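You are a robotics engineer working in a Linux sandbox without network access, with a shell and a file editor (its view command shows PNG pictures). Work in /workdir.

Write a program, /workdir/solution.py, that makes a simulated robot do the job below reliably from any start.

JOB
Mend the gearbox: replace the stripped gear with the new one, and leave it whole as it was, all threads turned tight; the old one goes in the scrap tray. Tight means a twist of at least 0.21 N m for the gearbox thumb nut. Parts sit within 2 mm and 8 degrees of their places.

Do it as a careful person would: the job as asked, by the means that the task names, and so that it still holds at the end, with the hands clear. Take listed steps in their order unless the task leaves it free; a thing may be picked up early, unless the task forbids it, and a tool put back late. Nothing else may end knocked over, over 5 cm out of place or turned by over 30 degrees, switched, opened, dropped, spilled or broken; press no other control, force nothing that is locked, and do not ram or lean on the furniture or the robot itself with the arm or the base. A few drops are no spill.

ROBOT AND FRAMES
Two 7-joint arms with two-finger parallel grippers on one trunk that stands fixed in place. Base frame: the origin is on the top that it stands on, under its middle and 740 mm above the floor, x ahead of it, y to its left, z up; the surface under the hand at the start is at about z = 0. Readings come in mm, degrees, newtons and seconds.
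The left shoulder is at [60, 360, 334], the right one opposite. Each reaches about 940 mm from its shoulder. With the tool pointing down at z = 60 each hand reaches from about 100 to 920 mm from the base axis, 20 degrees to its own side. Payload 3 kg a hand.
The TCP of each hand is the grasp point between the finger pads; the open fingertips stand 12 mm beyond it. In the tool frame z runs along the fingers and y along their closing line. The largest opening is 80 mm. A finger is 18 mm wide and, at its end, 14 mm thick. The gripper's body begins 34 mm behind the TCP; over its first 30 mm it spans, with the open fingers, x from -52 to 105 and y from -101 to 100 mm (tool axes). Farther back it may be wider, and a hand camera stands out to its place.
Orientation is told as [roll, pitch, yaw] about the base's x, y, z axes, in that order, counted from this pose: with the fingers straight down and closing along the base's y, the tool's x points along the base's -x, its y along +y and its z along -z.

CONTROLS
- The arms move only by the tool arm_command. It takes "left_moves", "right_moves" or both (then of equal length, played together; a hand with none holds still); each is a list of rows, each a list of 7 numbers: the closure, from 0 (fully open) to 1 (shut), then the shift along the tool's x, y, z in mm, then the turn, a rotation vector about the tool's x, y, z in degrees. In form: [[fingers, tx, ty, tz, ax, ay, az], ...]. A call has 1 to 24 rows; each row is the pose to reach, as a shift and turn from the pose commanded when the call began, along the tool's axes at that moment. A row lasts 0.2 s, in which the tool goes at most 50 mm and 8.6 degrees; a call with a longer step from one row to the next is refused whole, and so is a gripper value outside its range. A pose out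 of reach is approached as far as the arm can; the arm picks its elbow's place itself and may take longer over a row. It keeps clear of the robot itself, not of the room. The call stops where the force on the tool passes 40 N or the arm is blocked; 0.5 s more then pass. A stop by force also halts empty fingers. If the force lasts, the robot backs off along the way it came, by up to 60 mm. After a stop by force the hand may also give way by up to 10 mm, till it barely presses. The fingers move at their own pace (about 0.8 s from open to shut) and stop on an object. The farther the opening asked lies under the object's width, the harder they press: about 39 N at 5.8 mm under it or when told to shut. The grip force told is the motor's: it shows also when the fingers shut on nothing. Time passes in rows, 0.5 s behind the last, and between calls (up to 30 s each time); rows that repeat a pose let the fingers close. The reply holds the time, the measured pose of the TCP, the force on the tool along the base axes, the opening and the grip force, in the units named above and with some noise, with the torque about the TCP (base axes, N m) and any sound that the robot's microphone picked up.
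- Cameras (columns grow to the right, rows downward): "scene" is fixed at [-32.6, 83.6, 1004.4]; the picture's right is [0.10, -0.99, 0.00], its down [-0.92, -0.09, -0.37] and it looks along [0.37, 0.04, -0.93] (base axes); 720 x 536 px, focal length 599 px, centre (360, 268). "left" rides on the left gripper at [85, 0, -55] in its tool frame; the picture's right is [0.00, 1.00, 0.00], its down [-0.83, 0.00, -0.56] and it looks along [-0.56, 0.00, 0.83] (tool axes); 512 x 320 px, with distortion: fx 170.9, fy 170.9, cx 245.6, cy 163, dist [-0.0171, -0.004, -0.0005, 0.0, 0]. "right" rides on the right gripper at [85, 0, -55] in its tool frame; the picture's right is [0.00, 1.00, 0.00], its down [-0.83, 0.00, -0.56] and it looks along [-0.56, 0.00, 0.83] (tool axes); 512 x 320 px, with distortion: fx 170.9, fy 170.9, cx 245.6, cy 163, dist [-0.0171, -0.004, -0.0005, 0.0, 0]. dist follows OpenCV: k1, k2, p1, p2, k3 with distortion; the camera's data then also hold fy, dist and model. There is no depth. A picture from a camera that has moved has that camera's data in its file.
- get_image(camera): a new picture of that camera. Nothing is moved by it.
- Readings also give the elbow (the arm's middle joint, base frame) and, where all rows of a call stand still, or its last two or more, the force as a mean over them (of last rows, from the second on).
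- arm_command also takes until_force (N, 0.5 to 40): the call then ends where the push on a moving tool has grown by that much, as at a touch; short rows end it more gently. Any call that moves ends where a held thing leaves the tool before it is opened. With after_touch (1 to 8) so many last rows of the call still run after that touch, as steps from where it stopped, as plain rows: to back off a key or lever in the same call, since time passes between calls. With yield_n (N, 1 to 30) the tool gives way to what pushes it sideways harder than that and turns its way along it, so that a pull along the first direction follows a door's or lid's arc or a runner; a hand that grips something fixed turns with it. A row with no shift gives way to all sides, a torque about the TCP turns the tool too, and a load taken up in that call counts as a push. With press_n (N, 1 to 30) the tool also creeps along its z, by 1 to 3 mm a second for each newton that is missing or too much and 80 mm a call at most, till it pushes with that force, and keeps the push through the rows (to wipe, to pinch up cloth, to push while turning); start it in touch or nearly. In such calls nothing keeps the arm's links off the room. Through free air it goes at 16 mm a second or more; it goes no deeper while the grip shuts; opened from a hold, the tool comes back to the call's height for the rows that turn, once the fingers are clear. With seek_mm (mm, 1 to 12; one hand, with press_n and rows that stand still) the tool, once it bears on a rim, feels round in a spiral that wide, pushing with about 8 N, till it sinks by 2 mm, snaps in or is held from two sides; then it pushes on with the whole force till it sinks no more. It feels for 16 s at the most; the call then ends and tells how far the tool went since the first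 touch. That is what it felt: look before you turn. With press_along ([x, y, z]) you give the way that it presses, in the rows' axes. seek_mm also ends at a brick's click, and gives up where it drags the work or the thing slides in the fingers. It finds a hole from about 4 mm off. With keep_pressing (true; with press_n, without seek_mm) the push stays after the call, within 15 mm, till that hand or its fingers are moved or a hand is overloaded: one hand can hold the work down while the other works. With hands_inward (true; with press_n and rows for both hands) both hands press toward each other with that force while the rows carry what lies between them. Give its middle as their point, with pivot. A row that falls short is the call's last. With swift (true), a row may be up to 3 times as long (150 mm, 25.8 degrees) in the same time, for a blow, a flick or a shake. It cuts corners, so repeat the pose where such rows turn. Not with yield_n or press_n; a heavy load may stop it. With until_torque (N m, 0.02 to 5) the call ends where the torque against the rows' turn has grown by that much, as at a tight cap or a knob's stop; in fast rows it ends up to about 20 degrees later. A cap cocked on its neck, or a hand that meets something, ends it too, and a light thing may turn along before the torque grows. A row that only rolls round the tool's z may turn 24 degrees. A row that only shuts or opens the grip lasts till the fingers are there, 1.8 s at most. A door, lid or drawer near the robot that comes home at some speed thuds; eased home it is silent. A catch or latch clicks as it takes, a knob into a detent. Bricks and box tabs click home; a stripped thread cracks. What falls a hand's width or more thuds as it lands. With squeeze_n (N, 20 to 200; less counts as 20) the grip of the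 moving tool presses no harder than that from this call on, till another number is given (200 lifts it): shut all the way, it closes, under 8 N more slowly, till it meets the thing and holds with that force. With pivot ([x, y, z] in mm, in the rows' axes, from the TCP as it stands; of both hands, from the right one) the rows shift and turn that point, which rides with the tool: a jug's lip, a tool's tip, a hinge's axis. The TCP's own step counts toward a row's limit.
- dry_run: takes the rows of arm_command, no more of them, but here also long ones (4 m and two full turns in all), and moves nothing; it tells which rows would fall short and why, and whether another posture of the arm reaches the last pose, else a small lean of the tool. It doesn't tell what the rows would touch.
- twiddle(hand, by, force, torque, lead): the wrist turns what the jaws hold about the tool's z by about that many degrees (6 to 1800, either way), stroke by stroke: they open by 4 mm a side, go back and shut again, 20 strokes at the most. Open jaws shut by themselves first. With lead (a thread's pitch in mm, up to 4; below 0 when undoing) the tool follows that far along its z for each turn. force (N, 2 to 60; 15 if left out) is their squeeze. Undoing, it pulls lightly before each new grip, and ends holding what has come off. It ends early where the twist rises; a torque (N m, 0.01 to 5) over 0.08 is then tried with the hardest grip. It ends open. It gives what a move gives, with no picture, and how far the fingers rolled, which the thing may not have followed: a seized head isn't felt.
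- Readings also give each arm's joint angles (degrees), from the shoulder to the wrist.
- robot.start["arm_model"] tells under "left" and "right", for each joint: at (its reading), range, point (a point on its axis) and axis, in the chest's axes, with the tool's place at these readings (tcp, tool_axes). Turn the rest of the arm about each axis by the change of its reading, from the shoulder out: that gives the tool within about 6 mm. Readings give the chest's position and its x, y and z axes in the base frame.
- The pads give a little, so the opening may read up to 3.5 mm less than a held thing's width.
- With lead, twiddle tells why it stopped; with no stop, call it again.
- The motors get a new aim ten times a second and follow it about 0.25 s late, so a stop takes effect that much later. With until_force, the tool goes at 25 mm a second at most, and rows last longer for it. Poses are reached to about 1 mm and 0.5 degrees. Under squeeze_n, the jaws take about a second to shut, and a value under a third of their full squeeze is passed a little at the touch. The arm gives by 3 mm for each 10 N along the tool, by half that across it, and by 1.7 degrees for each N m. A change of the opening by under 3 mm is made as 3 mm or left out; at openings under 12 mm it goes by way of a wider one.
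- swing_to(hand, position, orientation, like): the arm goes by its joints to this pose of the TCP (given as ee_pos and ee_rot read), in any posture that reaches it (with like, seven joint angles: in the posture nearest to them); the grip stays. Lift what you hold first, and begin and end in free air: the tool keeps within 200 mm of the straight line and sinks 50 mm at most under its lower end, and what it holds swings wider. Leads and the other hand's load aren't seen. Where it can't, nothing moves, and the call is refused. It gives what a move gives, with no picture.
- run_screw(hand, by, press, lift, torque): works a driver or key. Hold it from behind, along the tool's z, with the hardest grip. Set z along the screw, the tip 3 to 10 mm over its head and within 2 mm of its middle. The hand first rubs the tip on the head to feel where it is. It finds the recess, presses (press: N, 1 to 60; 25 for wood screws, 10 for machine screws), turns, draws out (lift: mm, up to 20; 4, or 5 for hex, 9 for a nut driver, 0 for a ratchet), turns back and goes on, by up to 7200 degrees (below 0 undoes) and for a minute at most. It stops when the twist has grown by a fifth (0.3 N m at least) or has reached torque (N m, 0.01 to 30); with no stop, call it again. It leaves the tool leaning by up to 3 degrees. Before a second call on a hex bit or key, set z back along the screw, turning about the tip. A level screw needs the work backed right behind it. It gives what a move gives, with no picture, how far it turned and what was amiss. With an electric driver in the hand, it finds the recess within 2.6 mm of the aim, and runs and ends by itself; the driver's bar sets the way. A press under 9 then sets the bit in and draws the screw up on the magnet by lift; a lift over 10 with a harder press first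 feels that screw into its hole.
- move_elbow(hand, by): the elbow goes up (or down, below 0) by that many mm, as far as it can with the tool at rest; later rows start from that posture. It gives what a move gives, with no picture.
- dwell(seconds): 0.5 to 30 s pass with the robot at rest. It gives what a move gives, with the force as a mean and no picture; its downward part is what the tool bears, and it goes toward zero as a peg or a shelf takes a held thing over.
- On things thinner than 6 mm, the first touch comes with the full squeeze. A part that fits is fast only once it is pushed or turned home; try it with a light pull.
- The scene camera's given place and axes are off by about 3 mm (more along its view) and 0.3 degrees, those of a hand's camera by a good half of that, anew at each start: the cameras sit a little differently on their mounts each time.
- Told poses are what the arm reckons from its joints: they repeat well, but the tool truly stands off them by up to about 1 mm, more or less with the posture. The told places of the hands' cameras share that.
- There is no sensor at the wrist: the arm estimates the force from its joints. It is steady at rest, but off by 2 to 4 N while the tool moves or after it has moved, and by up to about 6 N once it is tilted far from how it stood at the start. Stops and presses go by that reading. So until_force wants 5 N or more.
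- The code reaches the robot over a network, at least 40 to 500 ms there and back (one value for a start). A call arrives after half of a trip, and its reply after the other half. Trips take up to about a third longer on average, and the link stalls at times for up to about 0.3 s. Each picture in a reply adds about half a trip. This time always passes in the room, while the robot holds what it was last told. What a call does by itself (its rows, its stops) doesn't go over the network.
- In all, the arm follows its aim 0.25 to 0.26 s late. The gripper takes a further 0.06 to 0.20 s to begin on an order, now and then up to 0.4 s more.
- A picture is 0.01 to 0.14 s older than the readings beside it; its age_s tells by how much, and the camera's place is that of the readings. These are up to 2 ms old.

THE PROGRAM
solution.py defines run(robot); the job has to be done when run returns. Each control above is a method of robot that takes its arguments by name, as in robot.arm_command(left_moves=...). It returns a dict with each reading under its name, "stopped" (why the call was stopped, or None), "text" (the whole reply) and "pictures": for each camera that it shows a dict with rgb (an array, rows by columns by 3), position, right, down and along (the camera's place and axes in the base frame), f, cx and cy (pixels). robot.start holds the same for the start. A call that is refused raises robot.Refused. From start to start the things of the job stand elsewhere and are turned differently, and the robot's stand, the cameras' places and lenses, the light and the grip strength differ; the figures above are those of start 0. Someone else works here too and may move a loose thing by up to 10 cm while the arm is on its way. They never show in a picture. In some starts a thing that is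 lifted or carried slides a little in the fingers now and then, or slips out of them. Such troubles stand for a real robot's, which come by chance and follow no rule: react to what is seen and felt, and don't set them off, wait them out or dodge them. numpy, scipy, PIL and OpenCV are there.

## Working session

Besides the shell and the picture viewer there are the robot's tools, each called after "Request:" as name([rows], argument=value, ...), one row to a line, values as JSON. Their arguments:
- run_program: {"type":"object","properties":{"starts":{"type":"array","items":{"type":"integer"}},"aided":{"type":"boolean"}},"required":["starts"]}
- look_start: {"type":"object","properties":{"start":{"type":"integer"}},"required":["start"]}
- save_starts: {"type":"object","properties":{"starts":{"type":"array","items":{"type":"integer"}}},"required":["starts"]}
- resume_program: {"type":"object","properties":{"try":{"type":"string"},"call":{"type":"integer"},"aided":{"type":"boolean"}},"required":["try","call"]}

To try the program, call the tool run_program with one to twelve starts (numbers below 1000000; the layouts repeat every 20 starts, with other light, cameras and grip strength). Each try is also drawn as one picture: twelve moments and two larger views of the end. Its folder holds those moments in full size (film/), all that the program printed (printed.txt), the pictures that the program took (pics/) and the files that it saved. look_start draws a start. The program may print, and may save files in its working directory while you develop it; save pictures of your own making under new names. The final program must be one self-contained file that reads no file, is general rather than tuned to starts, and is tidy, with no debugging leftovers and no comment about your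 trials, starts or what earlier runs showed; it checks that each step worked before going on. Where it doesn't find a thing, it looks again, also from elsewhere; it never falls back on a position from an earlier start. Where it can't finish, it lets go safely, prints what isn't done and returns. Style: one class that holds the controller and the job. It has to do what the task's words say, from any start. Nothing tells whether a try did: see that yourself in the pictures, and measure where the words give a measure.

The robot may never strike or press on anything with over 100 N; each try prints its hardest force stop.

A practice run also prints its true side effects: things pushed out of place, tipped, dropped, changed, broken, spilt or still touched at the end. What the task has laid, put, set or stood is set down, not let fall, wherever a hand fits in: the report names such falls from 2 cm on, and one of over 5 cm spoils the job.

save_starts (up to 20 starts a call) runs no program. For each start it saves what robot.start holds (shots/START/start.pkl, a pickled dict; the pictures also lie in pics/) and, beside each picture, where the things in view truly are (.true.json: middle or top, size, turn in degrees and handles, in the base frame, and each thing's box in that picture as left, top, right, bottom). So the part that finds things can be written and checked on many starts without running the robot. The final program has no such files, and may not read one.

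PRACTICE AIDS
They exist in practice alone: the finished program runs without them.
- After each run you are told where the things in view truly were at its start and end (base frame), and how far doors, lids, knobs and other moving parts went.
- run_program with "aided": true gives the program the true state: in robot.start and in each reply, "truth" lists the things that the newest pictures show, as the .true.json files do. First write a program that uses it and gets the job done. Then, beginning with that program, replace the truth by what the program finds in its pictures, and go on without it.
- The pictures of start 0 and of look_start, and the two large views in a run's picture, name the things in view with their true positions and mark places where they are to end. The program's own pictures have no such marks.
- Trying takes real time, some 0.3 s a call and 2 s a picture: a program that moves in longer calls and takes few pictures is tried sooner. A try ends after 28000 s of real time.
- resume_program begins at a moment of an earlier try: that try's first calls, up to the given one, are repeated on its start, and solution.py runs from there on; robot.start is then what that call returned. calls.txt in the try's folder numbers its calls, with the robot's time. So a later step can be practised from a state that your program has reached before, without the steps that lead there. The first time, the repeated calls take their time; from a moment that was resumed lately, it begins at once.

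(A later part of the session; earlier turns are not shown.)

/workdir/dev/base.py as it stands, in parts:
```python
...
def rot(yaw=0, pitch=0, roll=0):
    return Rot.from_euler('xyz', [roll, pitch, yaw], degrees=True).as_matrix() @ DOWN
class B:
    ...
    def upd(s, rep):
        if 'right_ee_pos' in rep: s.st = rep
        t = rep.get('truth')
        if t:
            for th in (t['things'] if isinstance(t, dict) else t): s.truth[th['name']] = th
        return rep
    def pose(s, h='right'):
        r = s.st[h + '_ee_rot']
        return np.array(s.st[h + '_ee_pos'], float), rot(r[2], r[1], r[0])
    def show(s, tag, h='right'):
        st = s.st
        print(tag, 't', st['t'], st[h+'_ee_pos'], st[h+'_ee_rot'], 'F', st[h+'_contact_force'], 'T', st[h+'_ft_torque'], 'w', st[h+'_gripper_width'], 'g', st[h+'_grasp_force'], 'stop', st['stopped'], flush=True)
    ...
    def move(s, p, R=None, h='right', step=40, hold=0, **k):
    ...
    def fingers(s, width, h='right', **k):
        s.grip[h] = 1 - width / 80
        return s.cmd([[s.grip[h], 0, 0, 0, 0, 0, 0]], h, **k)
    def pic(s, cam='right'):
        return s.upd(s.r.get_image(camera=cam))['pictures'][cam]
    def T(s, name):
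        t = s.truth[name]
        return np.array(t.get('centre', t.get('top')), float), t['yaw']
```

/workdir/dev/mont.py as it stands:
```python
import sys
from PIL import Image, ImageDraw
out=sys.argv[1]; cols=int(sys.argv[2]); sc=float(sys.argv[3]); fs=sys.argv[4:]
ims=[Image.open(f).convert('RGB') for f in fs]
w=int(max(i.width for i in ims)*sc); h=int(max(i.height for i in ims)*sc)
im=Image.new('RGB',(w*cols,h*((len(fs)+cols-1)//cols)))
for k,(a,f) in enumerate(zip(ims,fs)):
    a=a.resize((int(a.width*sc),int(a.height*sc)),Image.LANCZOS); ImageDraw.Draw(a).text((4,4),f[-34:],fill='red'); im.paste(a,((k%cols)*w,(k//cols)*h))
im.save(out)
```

View /workdir/pics/a.png

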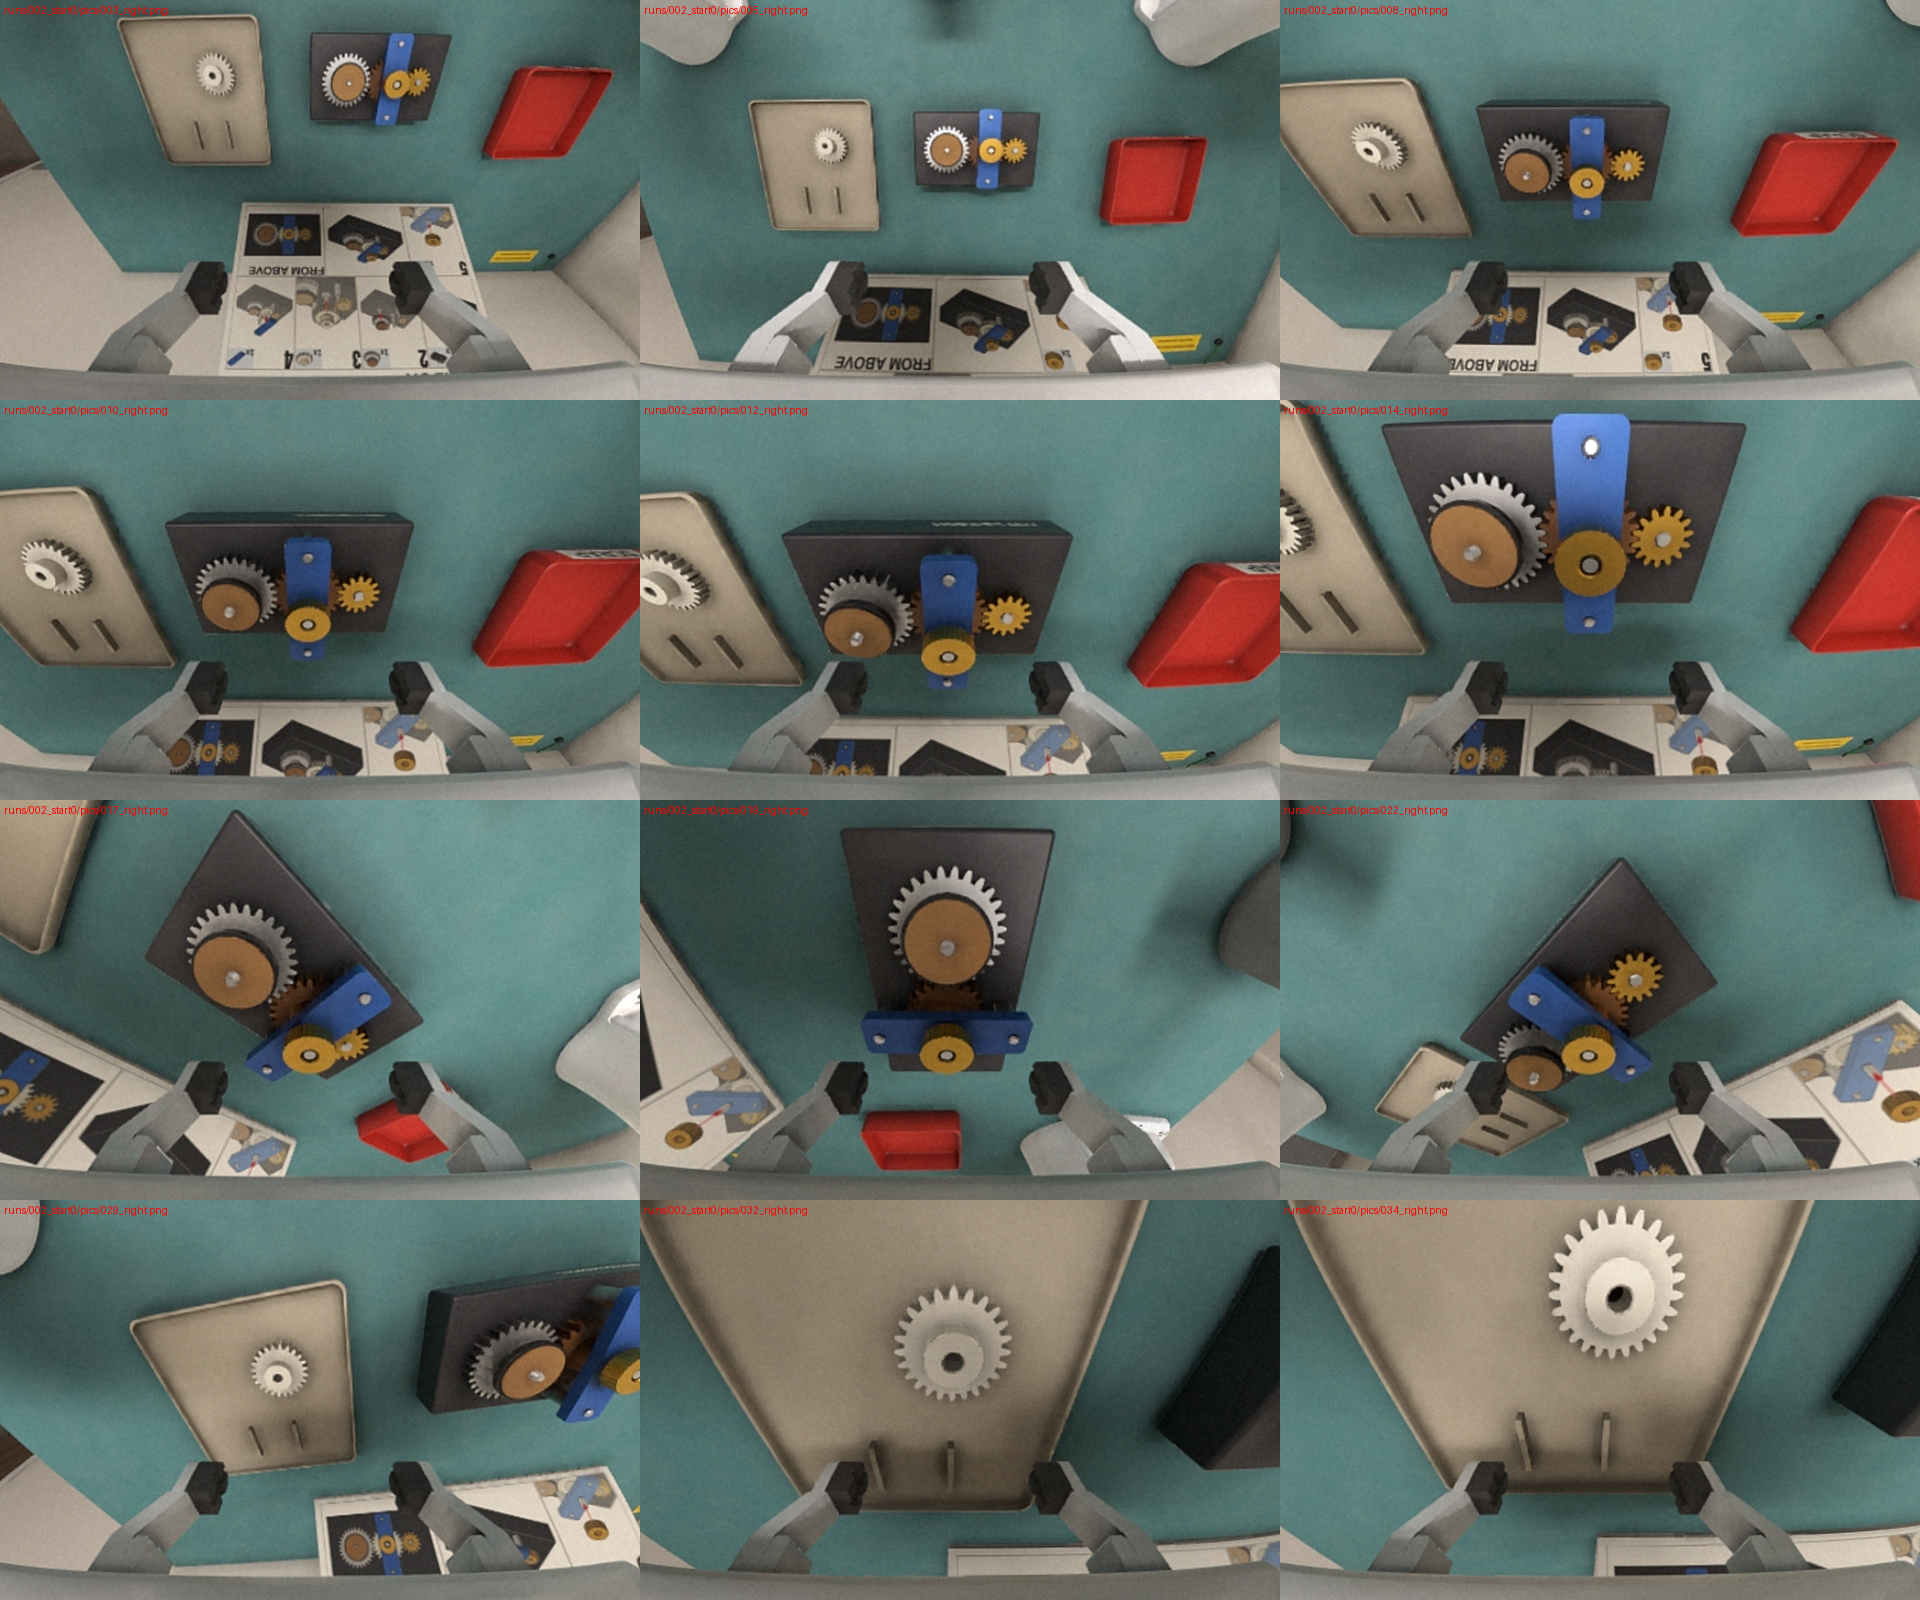

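View /workdir/runs/002_start0/film.png

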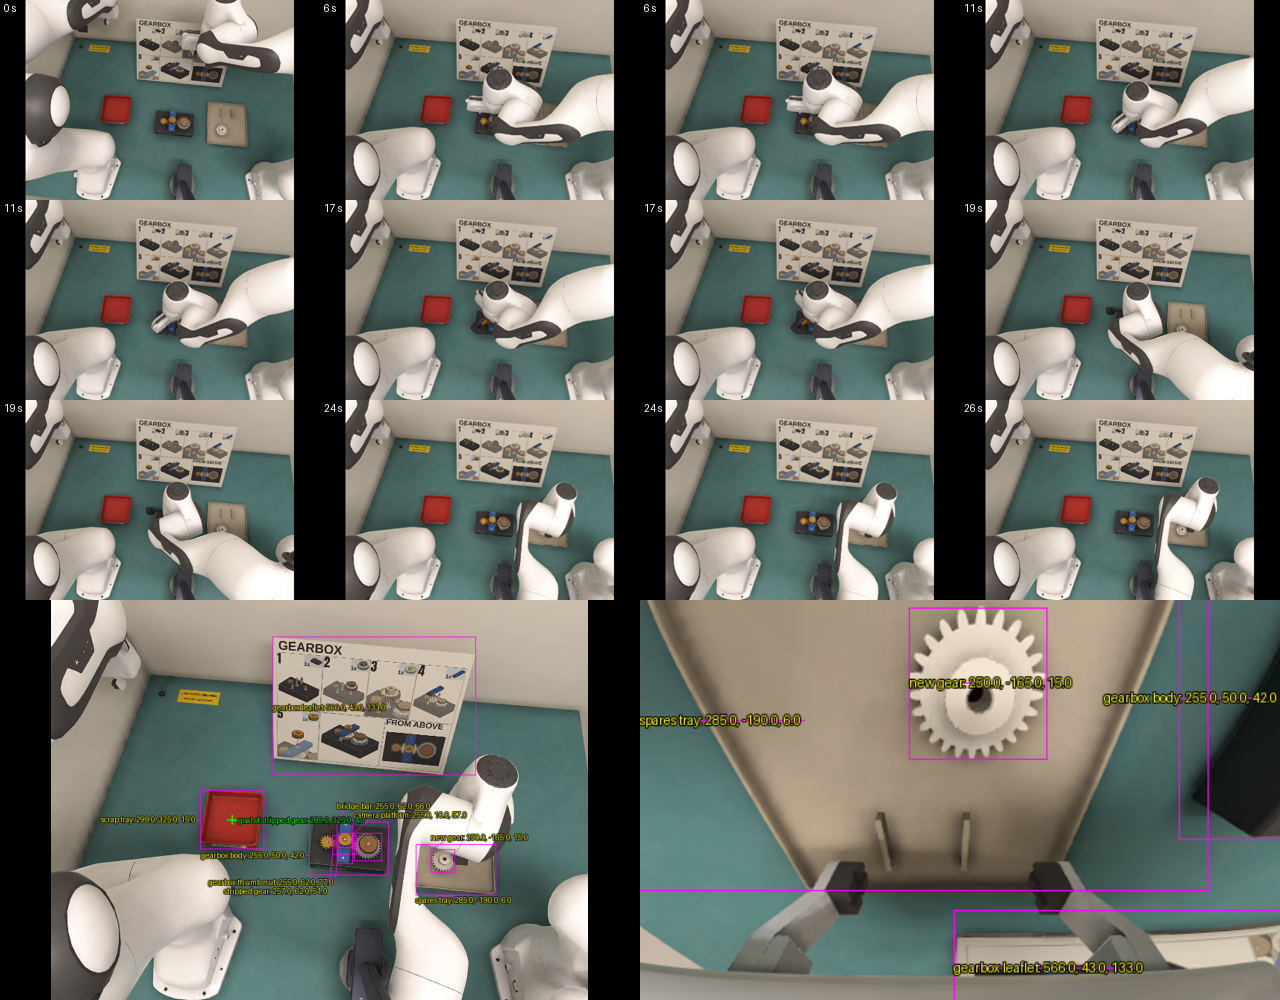

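```bash
cd /workdir; cat > dev/e2.py <<'EOF'
def extra(rep):
    return [l for l in rep['text'].split('\n') if not l.startswith(('left', 'chest', 'right_e', 'right_c', 'right_f', 'right_g', 't:'))]
def run(robot):
    b = B(robot)
    c, yaw = b.T('gearbox thumb nut')
    rep = b.move([400, 520, 380], rot(0), 'left')
    rep = b.move([c[0]+60, c[1]-100, 300], rot(0))
    b.move([c[0], c[1], 110], rot(0)); b.fingers(40)
    b.move([c[0], c[1], 86], rot(0)); b.move([c[0], c[1], 86], rot(0)); b.show('at nut'); b.pic()
    for i in range(4):
        rep = b.upd(robot.twiddle(hand='right', by=-1080, lead=-1.25, force=30)); b.show('tw'); print(extra(rep), [k for k in rep if not k.startswith(('left','right'))])
        b.pic(); print(b.truth['gearbox thumb nut'], b.truth['gearbox body'])
        if rep['right_grasp_force'] > 3: break
EOF
cat dev/base.py dev/e2.py > solution.py
```

```text
(no output)
```

Request:
run_program(starts=[0], aided=true)

```text
start 0: the program ran to its end; ended at 182 s after 13 calls; force stops 0; side effects: pan nut is still touched; picture: runs/003_start0/film.png
truly, at the start (base frame, mm): gearbox body middle [255.0, 50.0, 42.0], turned -90.0 degrees; camera platform middle [255.0, 10.0, 57.0], turned -90.0 degrees; new gear middle [250.0, -165.0, 15.0], turned -90.0 degrees; bridge bar middle [255.0, 62.0, 66.0], turned -90.0 degrees; gearbox thumb nut middle [255.0, 62.0, 77.0], turned -90.0 degrees; stripped gear middle [257.0, 62.0, 51.0], turned -90.0 degrees; pan scrap top [299.0, 325.0, 4.0], turned -88.0 degrees; gearbox leaflet middle [566.0, 43.0, 133.0], turned -90.0 degrees; spares tray middle [285.0, -190.0, 6.0], turned -90.0 degrees; scrap tray middle [299.0, 325.0, 15.0], turned -88.0 degrees
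truly, at the end (base frame, mm): gearbox body middle [254.0, 50.0, 42.0], turned -89.0 degrees; camera platform middle [254.0, 10.0, 57.0], turned -89.0 degrees; new gear middle [250.0, -165.0, 15.0], turned -90.0 degrees; bridge bar middle [253.0, 62.0, 66.0], turned -89.0 degrees; gearbox thumb nut middle [253.0, 62.0, 90.0], turned 27.0 degrees; stripped gear middle [255.0, 62.0, 51.0], turned -89.0 degrees; pan scrap top [299.0, 325.0, 4.0], turned -88.0 degrees; spares tray middle [285.0, -190.0, 6.0], turned -90.0 degrees; scrap tray middle [299.0, 325.0, 15.0], turned -88.0 degrees; gearbox leaflet middle [566.0, 43.0, 133.0], turned -90.0 degrees
at nut t 8.1 [255.4, 62.1, 86.2] [0.4, 0.1, 0.0] F [-0.3, -2.2, 0.3] T [0.22, -0.04, 0.06] w 40.0 g 0.0 stop None
tw t 76.1 [254.0, 62.5, 89.8] [-0.1, -0.2, -59.4] F [-0.4, 0.9, 0.7] T [-0.13, 0.09, -0.07] w 42.1 g 0.1 stop None
['right_mean force: [-0.4, 0.92, 0.69]', 'right_joint angles: [-7.3, 38.9, 66.5, 138.9, -60.8, 41.5, -193.8]', 'fingers rolled: -1020.0', 'strokes: 6'] ['stopped', 'text', 't', 'chest position', 'chest axes', 'fingers rolled', 'strokes', 'truth', 'pictures']
{'name': 'gearbox thumb nut', 'centre': [254.0, 62.0, 81.0], 'size': [28.0, 28.0, 14.0], 'yaw': -151.0, 'tilt': 0, 'foot_top_z': [74.0, 88.0]} {'name': 'gearbox body', 'centre': [254.0, 50.0, 42.0], 'size': [170.0, 100.0, 83.0], 'yaw': -89.0, 'tilt': 0, 'foot_top_z': [0.0, 84.0]}
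tw t 150.8 [253.7, 62.2, 93.3] [0.6, 0.0, -59.2] F [0.2, -1.8, -0.3] T [0.18, 0.03, -0.12] w 42.1 g 0.0 stop None
['right_mean force: [0.17, -1.77, -0.32]', 'right_joint angles: [-7.5, 37.6, 66.6, 139.5, -60.4, 40.4, -194.0]', 'fingers rolled: -900.0', 'strokes: 6'] ['stopped', 'text', 't', 'chest position', 'chest axes', 'fingers rolled', 'strokes', 'truth', 'pictures']
{'name': 'gearbox thumb nut', 'centre': [254.0, 62.0, 84.0], 'size': [28.0, 28.0, 14.0], 'yaw': 28.0, 'tilt': 0, 'foot_top_z': [77.0, 91.0]} {'name': 'gearbox body', 'centre': [254.0, 50.0, 42.0], 'size': [170.0, 100.0, 83.0], 'yaw': -89.0, 'tilt': 0, 'foot_top_z': [0.0, 84.0]}
tw t 182.0 [253.7, 62.1, 98.8] [0.7, 0.3, -59.5] F [0.7, -0.7, -1.1] T [0.03, 0.08, 0.0] w 27.4 g 26.7 stop it has come off its thread and is still held
['right_joint angles: [-8.7, 37.1, 67.9, 139.9, -59.6, 40.3, -194.3]', 'fingers rolled: -360.0', 'strokes: 3', 'stopped: it has come off its thread and is still held'] ['stopped', 'text', 't', 'chest position', 'chest axes', 'fingers rolled', 'strokes', 'truth', 'pictures']
{'name': 'gearbox thumb nut', 'centre': [253.0, 62.0, 90.0], 'size': [28.0, 28.0, 14.0], 'yaw': 27.0, 'tilt': 1, 'foot_top_z': [82.0, 97.0]} {'name': 'gearbox body', 'centre': [254.0, 50.0, 42.0], 'size': [170.0, 100.0, 83.0], 'yaw': -89.0, 'tilt': 0, 'foot_top_z': [0.0, 84.0]}
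```

```bash
cd /workdir; cat >> dev/base.py <<'EOF'
def extra(rep):
    return [l for l in rep['text'].split('\n') if not l.startswith(('left', 'chest', 'right_e', 'right_c', 'right_f', 'right_g', 't:'))]
EOF
cat > dev/e3.py <<'EOF'
def run(robot):
    b = B(robot); b.grip['right'] = 1.0
    J = lambda: print('   J', b.st['right_joint angles'], b.st['right_elbow'], extra(b.st)[1:])
    c, yaw = b.T('gearbox thumb nut')
    p, R = b.pose()
    b.move(p + [0, 0, 30], None, step=10, squeeze_n=30); b.show('lift'); J(); b.pic()
    for y in (200, 100, 0):
        b.move(p + [0, 0, 30], rot(y)); b.show('yaw'); J(); b.pic()
    rep = b.upd(robot.move_elbow(hand='right', by=100)); b.show('elbow'); J()
    b.move([300, 62, 125], rot(0)); b.pic()
    b.move([290, -240, 125], rot(0)); b.show('over tray'); J(); b.pic()
    b.move([290, -240, 35], rot(0))
    b.move([290, -240, 10], None, step=5, until_force=6); b.show('down'); J(); b.pic()
    b.fingers(45); b.move([290, -240, 60], rot(0)); b.pic(); b.move([335, -240, 50], rot(0)); b.pic()
    b.move([290, -200, 130], rot(0))
    c, yaw = b.T('bridge bar'); yaw += 90
    b.move(c + [45, 0, 45], rot(yaw)); b.pic()
    b.move(c + [0, 0, 45], rot(yaw)); b.fingers(33); b.pic()
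    b.move(c + [0, 0, 9.5], rot(yaw), step=10, until_force=8); b.show('at bar'); b.pic()
    b.fingers(0, squeeze_n=30); b.show('grip bar'); b.pic()
    for dz in (5, 10, 20, 45):
        b.move(c + [0, 0, 9.5 + dz], rot(yaw), step=5, until_force=10); b.show('lift bar'); b.pic()
    b.move(c + [45, 0, 55], rot(yaw)); b.pic()
    b.move([320, -130, 120], rot(0)); b.move([320, -130, 35], rot(0)); b.pic()
    b.move([320, -130, 10], None, step=5, until_force=6); b.show('down'); J(); b.pic()
    b.fingers(45); b.move([320, -130, 60], rot(0)); b.pic(); b.move([365, -130, 60], rot(0)); b.pic()
    b.move([320, -130, 120], rot(0))
    b.move(c + [45, 0, 45], rot(yaw)); b.pic()
    b.move(c + [0, 0, 45], rot(yaw)); b.fingers(32); b.pic()
    b.move([c[0], c[1], 65.5], rot(yaw), step=10, until_force=8); b.show('at gear'); b.pic()
    b.fingers(0, squeeze_n=30); b.show('grip gear'); b.pic()
    for dz in (5, 15, 30, 55):
        b.move([c[0], c[1], 65.5 + dz], rot(yaw), step=5, until_force=10); b.show('lift gear'); b.pic()
    s, sy = b.T('pan scrap')
    b.move([s[0], s[1], 120], rot(0)); b.show('over scrap'); J(); b.pic()
    b.move([s[0], s[1], 45], rot(0)); b.move([s[0], s[1], 20], None, step=5, until_force=6); b.show('down'); b.pic()
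    b.fingers(45); b.move([s[0], s[1], 120], rot(0)); b.pic(); b.fingers(80)
    b.move(c + [45, 0, 45], rot(yaw)); b.pic()
    b.move(c + [0, 0, 45], rot(yaw)); b.pic()
    b.move(c + [0, 0, 25], rot(yaw)); b.pic()
    b.move(c + [0, 0, 45], rot(60)); b.pic()
    b.move(c + [0, 0, 35], rot(90)); b.pic()
    b.move(c + [0, 45, 35], rot(90)); b.pic()
    b.move(c + [-30, 0, 35], rot(0, -15)); b.pic()
    b.move(c + [0, 0, 55], rot(0)); b.pic()
    print({k: (v.get('centre'), v['yaw'], v.get('size')) for k, v in b.truth.items()})
EOF
cat dev/base.py dev/e3.py > solution.py
```

```text
(no output)
```

Request:
resume_program(try="003_start0", call=13, aided=true)

```text
start 0: the program ran to its end; ended at 272 s after 94 calls; force stops 0; side effects: none; picture: runs/004_start0/film.png
truly, at the start (base frame, mm): gearbox body middle [255.0, 50.0, 42.0], turned -90.0 degrees; camera platform middle [255.0, 10.0, 57.0], turned -90.0 degrees; new gear middle [250.0, -165.0, 15.0], turned -90.0 degrees; bridge bar middle [255.0, 62.0, 66.0], turned -90.0 degrees; gearbox thumb nut middle [255.0, 62.0, 77.0], turned -90.0 degrees; stripped gear middle [257.0, 62.0, 51.0], turned -90.0 degrees; pan scrap top [299.0, 325.0, 4.0], turned -88.0 degrees; gearbox leaflet middle [566.0, 43.0, 133.0], turned -90.0 degrees; spares tray middle [285.0, -190.0, 6.0], turned -90.0 degrees; scrap tray middle [299.0, 325.0, 15.0], turned -88.0 degrees
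truly, at the end (base frame, mm): gearbox body middle [254.0, 50.0, 42.0], turned -89.0 degrees; camera platform middle [255.0, 10.0, 57.0], turned -90.0 degrees; new gear middle [95.0, 161.0, 25.0], turned -159.0 degrees; bridge bar middle [152.0, 183.0, 27.0], turned -108.0 degrees; gearbox thumb nut middle [61.0, 142.0, 17.0], turned 90.0 degrees; stripped gear middle [255.0, 62.0, 51.0], turned -88.0 degrees; pan scrap top [299.0, 325.0, 4.0], turned -88.0 degrees; spares tray middle [160.0, 127.0, 44.0], turned -137.0 degrees; scrap tray middle [299.0, 325.0, 15.0], turned -88.0 degrees; gearbox leaflet middle [566.0, 43.0, 133.0], turned -90.0 degrees
61.9, 109.6] [0.1, 0.4, 1.4] F [-2.2, -2.8, 2.4] T [0.22, -0.07, -0.03] w 31.7 g 0.0 stop stopped in row 2 (right hand): the force on the tool changed by as much as was asked; the commanded pose now lies on the row's line, as far along as the tool got
grip gear t 243.2 [252.5, 61.9, 111.4] [0.4, 0.1, 1.3] F [-3.7, -2.4, 7.9] T [0.28, -0.02, -0.12] w 0.0 g 0.1 stop None
lift gear t 244.4 [253.9, 62.7, 112.0] [0.4, -0.1, 1.2] F [-0.6, -2.6, 7.0] T [0.2, -0.03, 0.07] w 0.0 g 0.1 stop stopped in row 3 (right hand): the force on the tool changed by as much as was asked; the commanded pose now lies on the row's line, as far along as the tool got
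lift gear t 245.7 [253.4, 62.3, 112.0] [0.1, -0.1, 1.2] F [-1.9, -3.2, 4.1] T [0.23, 0.01, 0.14] w 0.0 g 0.2 stop stopped in row 3 (right hand): the force on the tool changed by as much as was asked; the commanded pose now lies on the row's line, as far along as the tool got
lift gear t 246.9 [252.7, 62.0, 112.0] [0.1, 0.3, 1.2] F [-0.6, -1.7, 3.6] T [0.05, -0.04, 0.05] w 0.0 g 0.1 stop stopped in row 3 (right hand): the force on the tool changed by as much as was asked; the commanded pose now lies on the row's line, as far along as the tool got
lift gear t 248.0 [253.7, 61.5, 119.9] [-0.5, 0.3, 0.7] F [-0.1, -1.9, -0.7] T [0.28, 0.0, -0.07] w 0.0 g 0.0 stop None
over scrap t 251.6 [286.6, 259.5, 120.5] [-0.3, 0.0, 0.2] F [-0.2, 0.1, -0.4] T [-0.02, -0.03, -0.01] w 0.0 g 0.1 stop None
   J [-92.1, -36.4, 160.0, 101.3, 16.4, 45.4, 59.6] [97.0, -110.9, 542.0] ['right hand out of reach, approached as far as the arm can: row 6 (row 6: the arm would meet the other arm; short by 29.0 mm and 0.0 degrees)', "right joints allow a turn about the tool's z of: [0.0, -270.0]"]
down t 254.6 [299.7, 324.0, 19.2] [0.3, 0.0, 0.2] F [-0.8, -0.6, 1.2] T [-0.08, -0.07, 0.13] w 0.0 g 0.1 stop None
{'gearbox body': ([254.0, 50.0, 42.0], -89.0, [170.0, 100.0, 83.0]), 'camera platform': ([255.0, 10.0, 57.0], -90.0, [59.0, 59.0, 34.0]), 'new gear': ([95.0, 161.0, 25.0], -159.0, [52.0, 52.0, 22.0]), 'bridge bar': ([152.0, 183.0, 27.0], -108.0, [26.0, 94.0, 8.0]), 'gearbox thumb nut': ([61.0, 142.0, 17.0], 90.0, [28.0, 28.0, 14.0]), 'stripped gear': ([255.0, 62.0, 51.0], -88.0, [52.0, 49.0, 22.0]), 'pan scrap': (None, -88.0, [124.0, 124.0]), 'spares tray': ([160.0, 127.0, 44.0], -137.0, [180.0, 200.0, 12.0]), 'scrap tray': ([299.0, 325.0, 15.0], -88.0, [130.0, 130.0, 30.0]), 'gearbox leaflet': ([566.0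, 43.0, 133.0], -90.0, [420.0, 193.0, 265.0])}
```

```bash
cd /workdir; cut -c1-330 runs/004_start0/printed.txt | head -24
```

```text
lift t 183.6 [253.6, 61.4, 128.6] [0.7, 0.4, -59.5] F [-0.4, -0.8, 0.7] T [0.15, 0.02, -0.12] w 27.1 g 38.4 stop None
   J [-14.6, 35.0, 75.3, 140.9, -54.7, 42.8, -197.3] [272.0, -332.8, 581.0] ["right joints allow a turn about the tool's z of: [350.0, -20.0]"]
yaw t 186.9 [254.1, 62.3, 129.6] [0.0, 0.1, -159.7] F [0.2, -0.9, 0.0] T [0.15, 0.03, 0.04] w 27.1 g 38.2 stop None
   J [-2.2, 18.8, 63.7, 142.8, -32.4, 32.8, -111.9] [198.9, -291.0, 621.1] ["right joints allow a turn about the tool's z of: [250.0, -120.0]"]
yaw t 190.2 [253.5, 62.0, 128.1] [0.3, 0.1, 100.0] F [0.2, -0.4, -1.0] T [0.03, -0.01, 0.02] w 27.1 g 38.3 stop None
   J [16.9, 11.6, 46.2, 143.8, -16.8, 29.5, -22.7] [157.1, -268.1, 631.9] ["right joints allow a turn about the tool's z of: [150.0, -220.0]"]
yaw t 193.6 [253.6, 62.1, 128.3] [0.0, 0.0, 0.3] F [-0.3, 0.6, -1.1] T [-0.08, -0.02, 0.08] w 27.1 g 38.1 stop None
   J [32.3, 9.1, 31.7, 144.3, -10.2, 28.3, 72.4] [138.0, -260.2, 635.1] ["right joints allow a turn about the tool's z of: [50.0, -320.0]"]
elbow t 194.6 [253.5, 62.1, 127.9] [0.0, 0.0, -0.3] F [-0.6, 0.6, -1.2] T [-0.07, 0.07, 0.05] w 27.1 g 38.1 stop None
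   J [32.4, 9.2, 31.6, 144.3, -10.2, 28.2, 73.0] [138.1, -258.9, 635.2] ['right hand out of reach, approached as far as the arm can: row 1']
over tray t 198.9 [292.0, -239.3, 124.1] [0.0, 0.1, 0.5] F [0.3, -2.5, -0.2] T [0.12, 0.04, -0.13] w 27.1 g 37.9 stop None
   J [-28.3, -69.2, 84.8, 173.7, 82.5, 70.0, -22.1] [-159.1, -149.0, 452.9] ["right joints allow a turn about the tool's z of: [140.0, -180.0]"]
down t 202.2 [289.6, -240.2, 20.0] [-0.1, 0.0, 0.0] F [-0.3, -1.7, 1.4] T [0.12, 0.13, 0.08] w 27.1 g 38.9 stop stopped in row 6 (right hand): the force on the tool changed by as much as was asked; the commanded pose now lies on the row's line, as far along as the tool got
   J [-36.1, -81.3, 115.2, 168.6, 113.1, 76.6, -25.5] [-152.8, -113.0, 346.9] ["right joints allow a turn about the tool's z of: [0.0, -190.0]", "stopped in row 6 (right hand): the force on the tool changed by as much as was asked; the commanded pose now lies on the row's line, as far along as the tool got"]
at bar t 214.6 [253.3, 62.4, 77.4] [0.0, -0.1, 0.8] F [0.3, -1.3, 0.3] T [0.17, 0.07, 0.11] w 33.1 g 0.1 stop stopped in row 4 (right hand): the force on the tool changed by as much as was asked; the commanded pose now lies on the row's line, as far along as the tool got
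grip bar t 215.9 [253.2, 62.4, 77.5] [0.1, -0.1, 0.8] F [0.2, -1.3, 0.4] T [0.17, 0.06, 0.1] w 25.1 g 26.2 stop None
lift bar t 216.8 [253.2, 62.2, 80.1] [0.1, -0.2, 0.8] F [3.3, -1.0, -1.4] T [0.19, 0.02, -0.02] w 25.1 g 25.8 stop None
lift bar t 217.9 [253.3, 62.2, 86.2] [0.2, 0.1, 0.8] F [3.7, 1.9, -1.7] T [0.24, -0.03, -0.19] w 25.1 g 26.5 stop None
lift bar t 219.0 [253.0, 61.9, 94.9] [-0.3, 0.4, 1.3] F [2.5, -0.1, -0.8] T [0.09, -0.2, -0.12] w 25.1 g 26.3 stop None
lift bar t 220.9 [251.8, 61.9, 120.8] [-0.2, -0.1, 1.3] F [-0.3, -0.4, 0.0] T [0.07, -0.06, -0.11] w 25.1 g 25.7 stop None
down t 227.0 [319.7, -130.3, 20.1] [0.2, 0.0, 0.1] F [0.1, -0.2, 0.8] T [0.01, 0.06, 0.23] w 25.1 g 26.3 stop stopped in row 5 (right hand): the force on the tool changed by as much as was asked; the commanded pose now lies on the row's line, as far along as the tool got
   J [-64.9, -37.1, 125.3, 153.4, 85.2, 29.6, -17.7] [24.1, -124.0, 557.0] ["right joints allow a turn about the tool's z of: [130.0, -210.0]", "stopped in row 5 (right hand): the force on the tool changed by as much as was asked; the commanded pose now lies on the row's line, as far along as the tool got"]
at gear t 241.2 [253.8, 61.9, 109.6] [0.1, 0.4, 1.4] F [-2.2, -2.8, 2.4] T [0.22, -0.07, -0.03] w 31.7 g 0.0 stop stopped in row 2 (right hand): the force on the tool changed by as much as was asked; the commanded pose now lies on the row's line, as far along as the tool got
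grip gear t 243.2 [252.5, 61.9, 111.4] [0.4, 0.1, 1.3] F [-3.7, -2.4, 7.9] T [0.28, -0.02, -0.12] w 0.0 g 0.1 stop None
```

View /workdir/runs/004_start0/film.png

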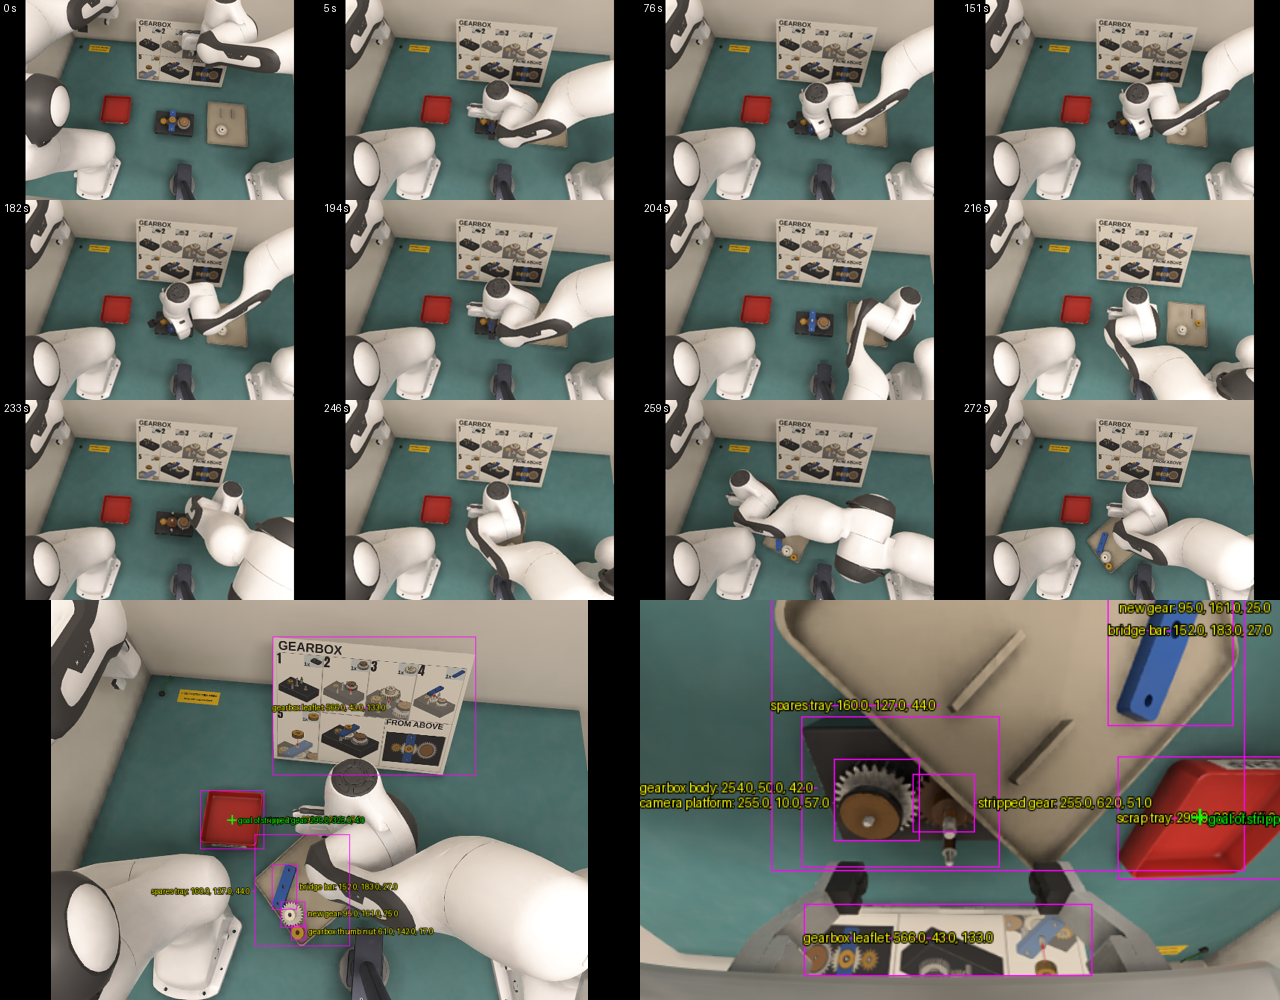

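```bash
cd /workdir; P=runs/004_start0/pics; ls $P/*.png | tr '\n' ' ' | sed 's#runs/004_start0/pics/##g'; python3 dev/mont.py pics/a.png 4 0.9 $(ls $P/*_right.png | sed -n '2,100p' | awk 'NR==5||NR==7||NR==9||NR==12||NR==13||NR==16||NR==17||NR==18||NR==19||NR==20||NR==21||NR==22||NR==23||NR==24||NR==25||NR==26')
```

```text
018_right.png 020_right.png 022_right.png 024_right.png 027_right.png 030_right.png 032_right.png 035_right.png 039_right.png 041_right.png 044_right.png 047_right.png 049_right.png 052_right.png 054_right.png 056_right.png 058_right.png 060_right.png 062_right.png 065_right.png 067_right.png 071_right.png 073_right.png 076_right.png 079_right.png 081_right.png 083_right.png 085_right.png 088_right.png 090_right.png 092_right.png 094_right.png 097_right.png 100_right.png 104_right.png 106_right.png 108_right.png 110_right.png 112_right.png 114_right.png 116_right.png 118_right.png 
```

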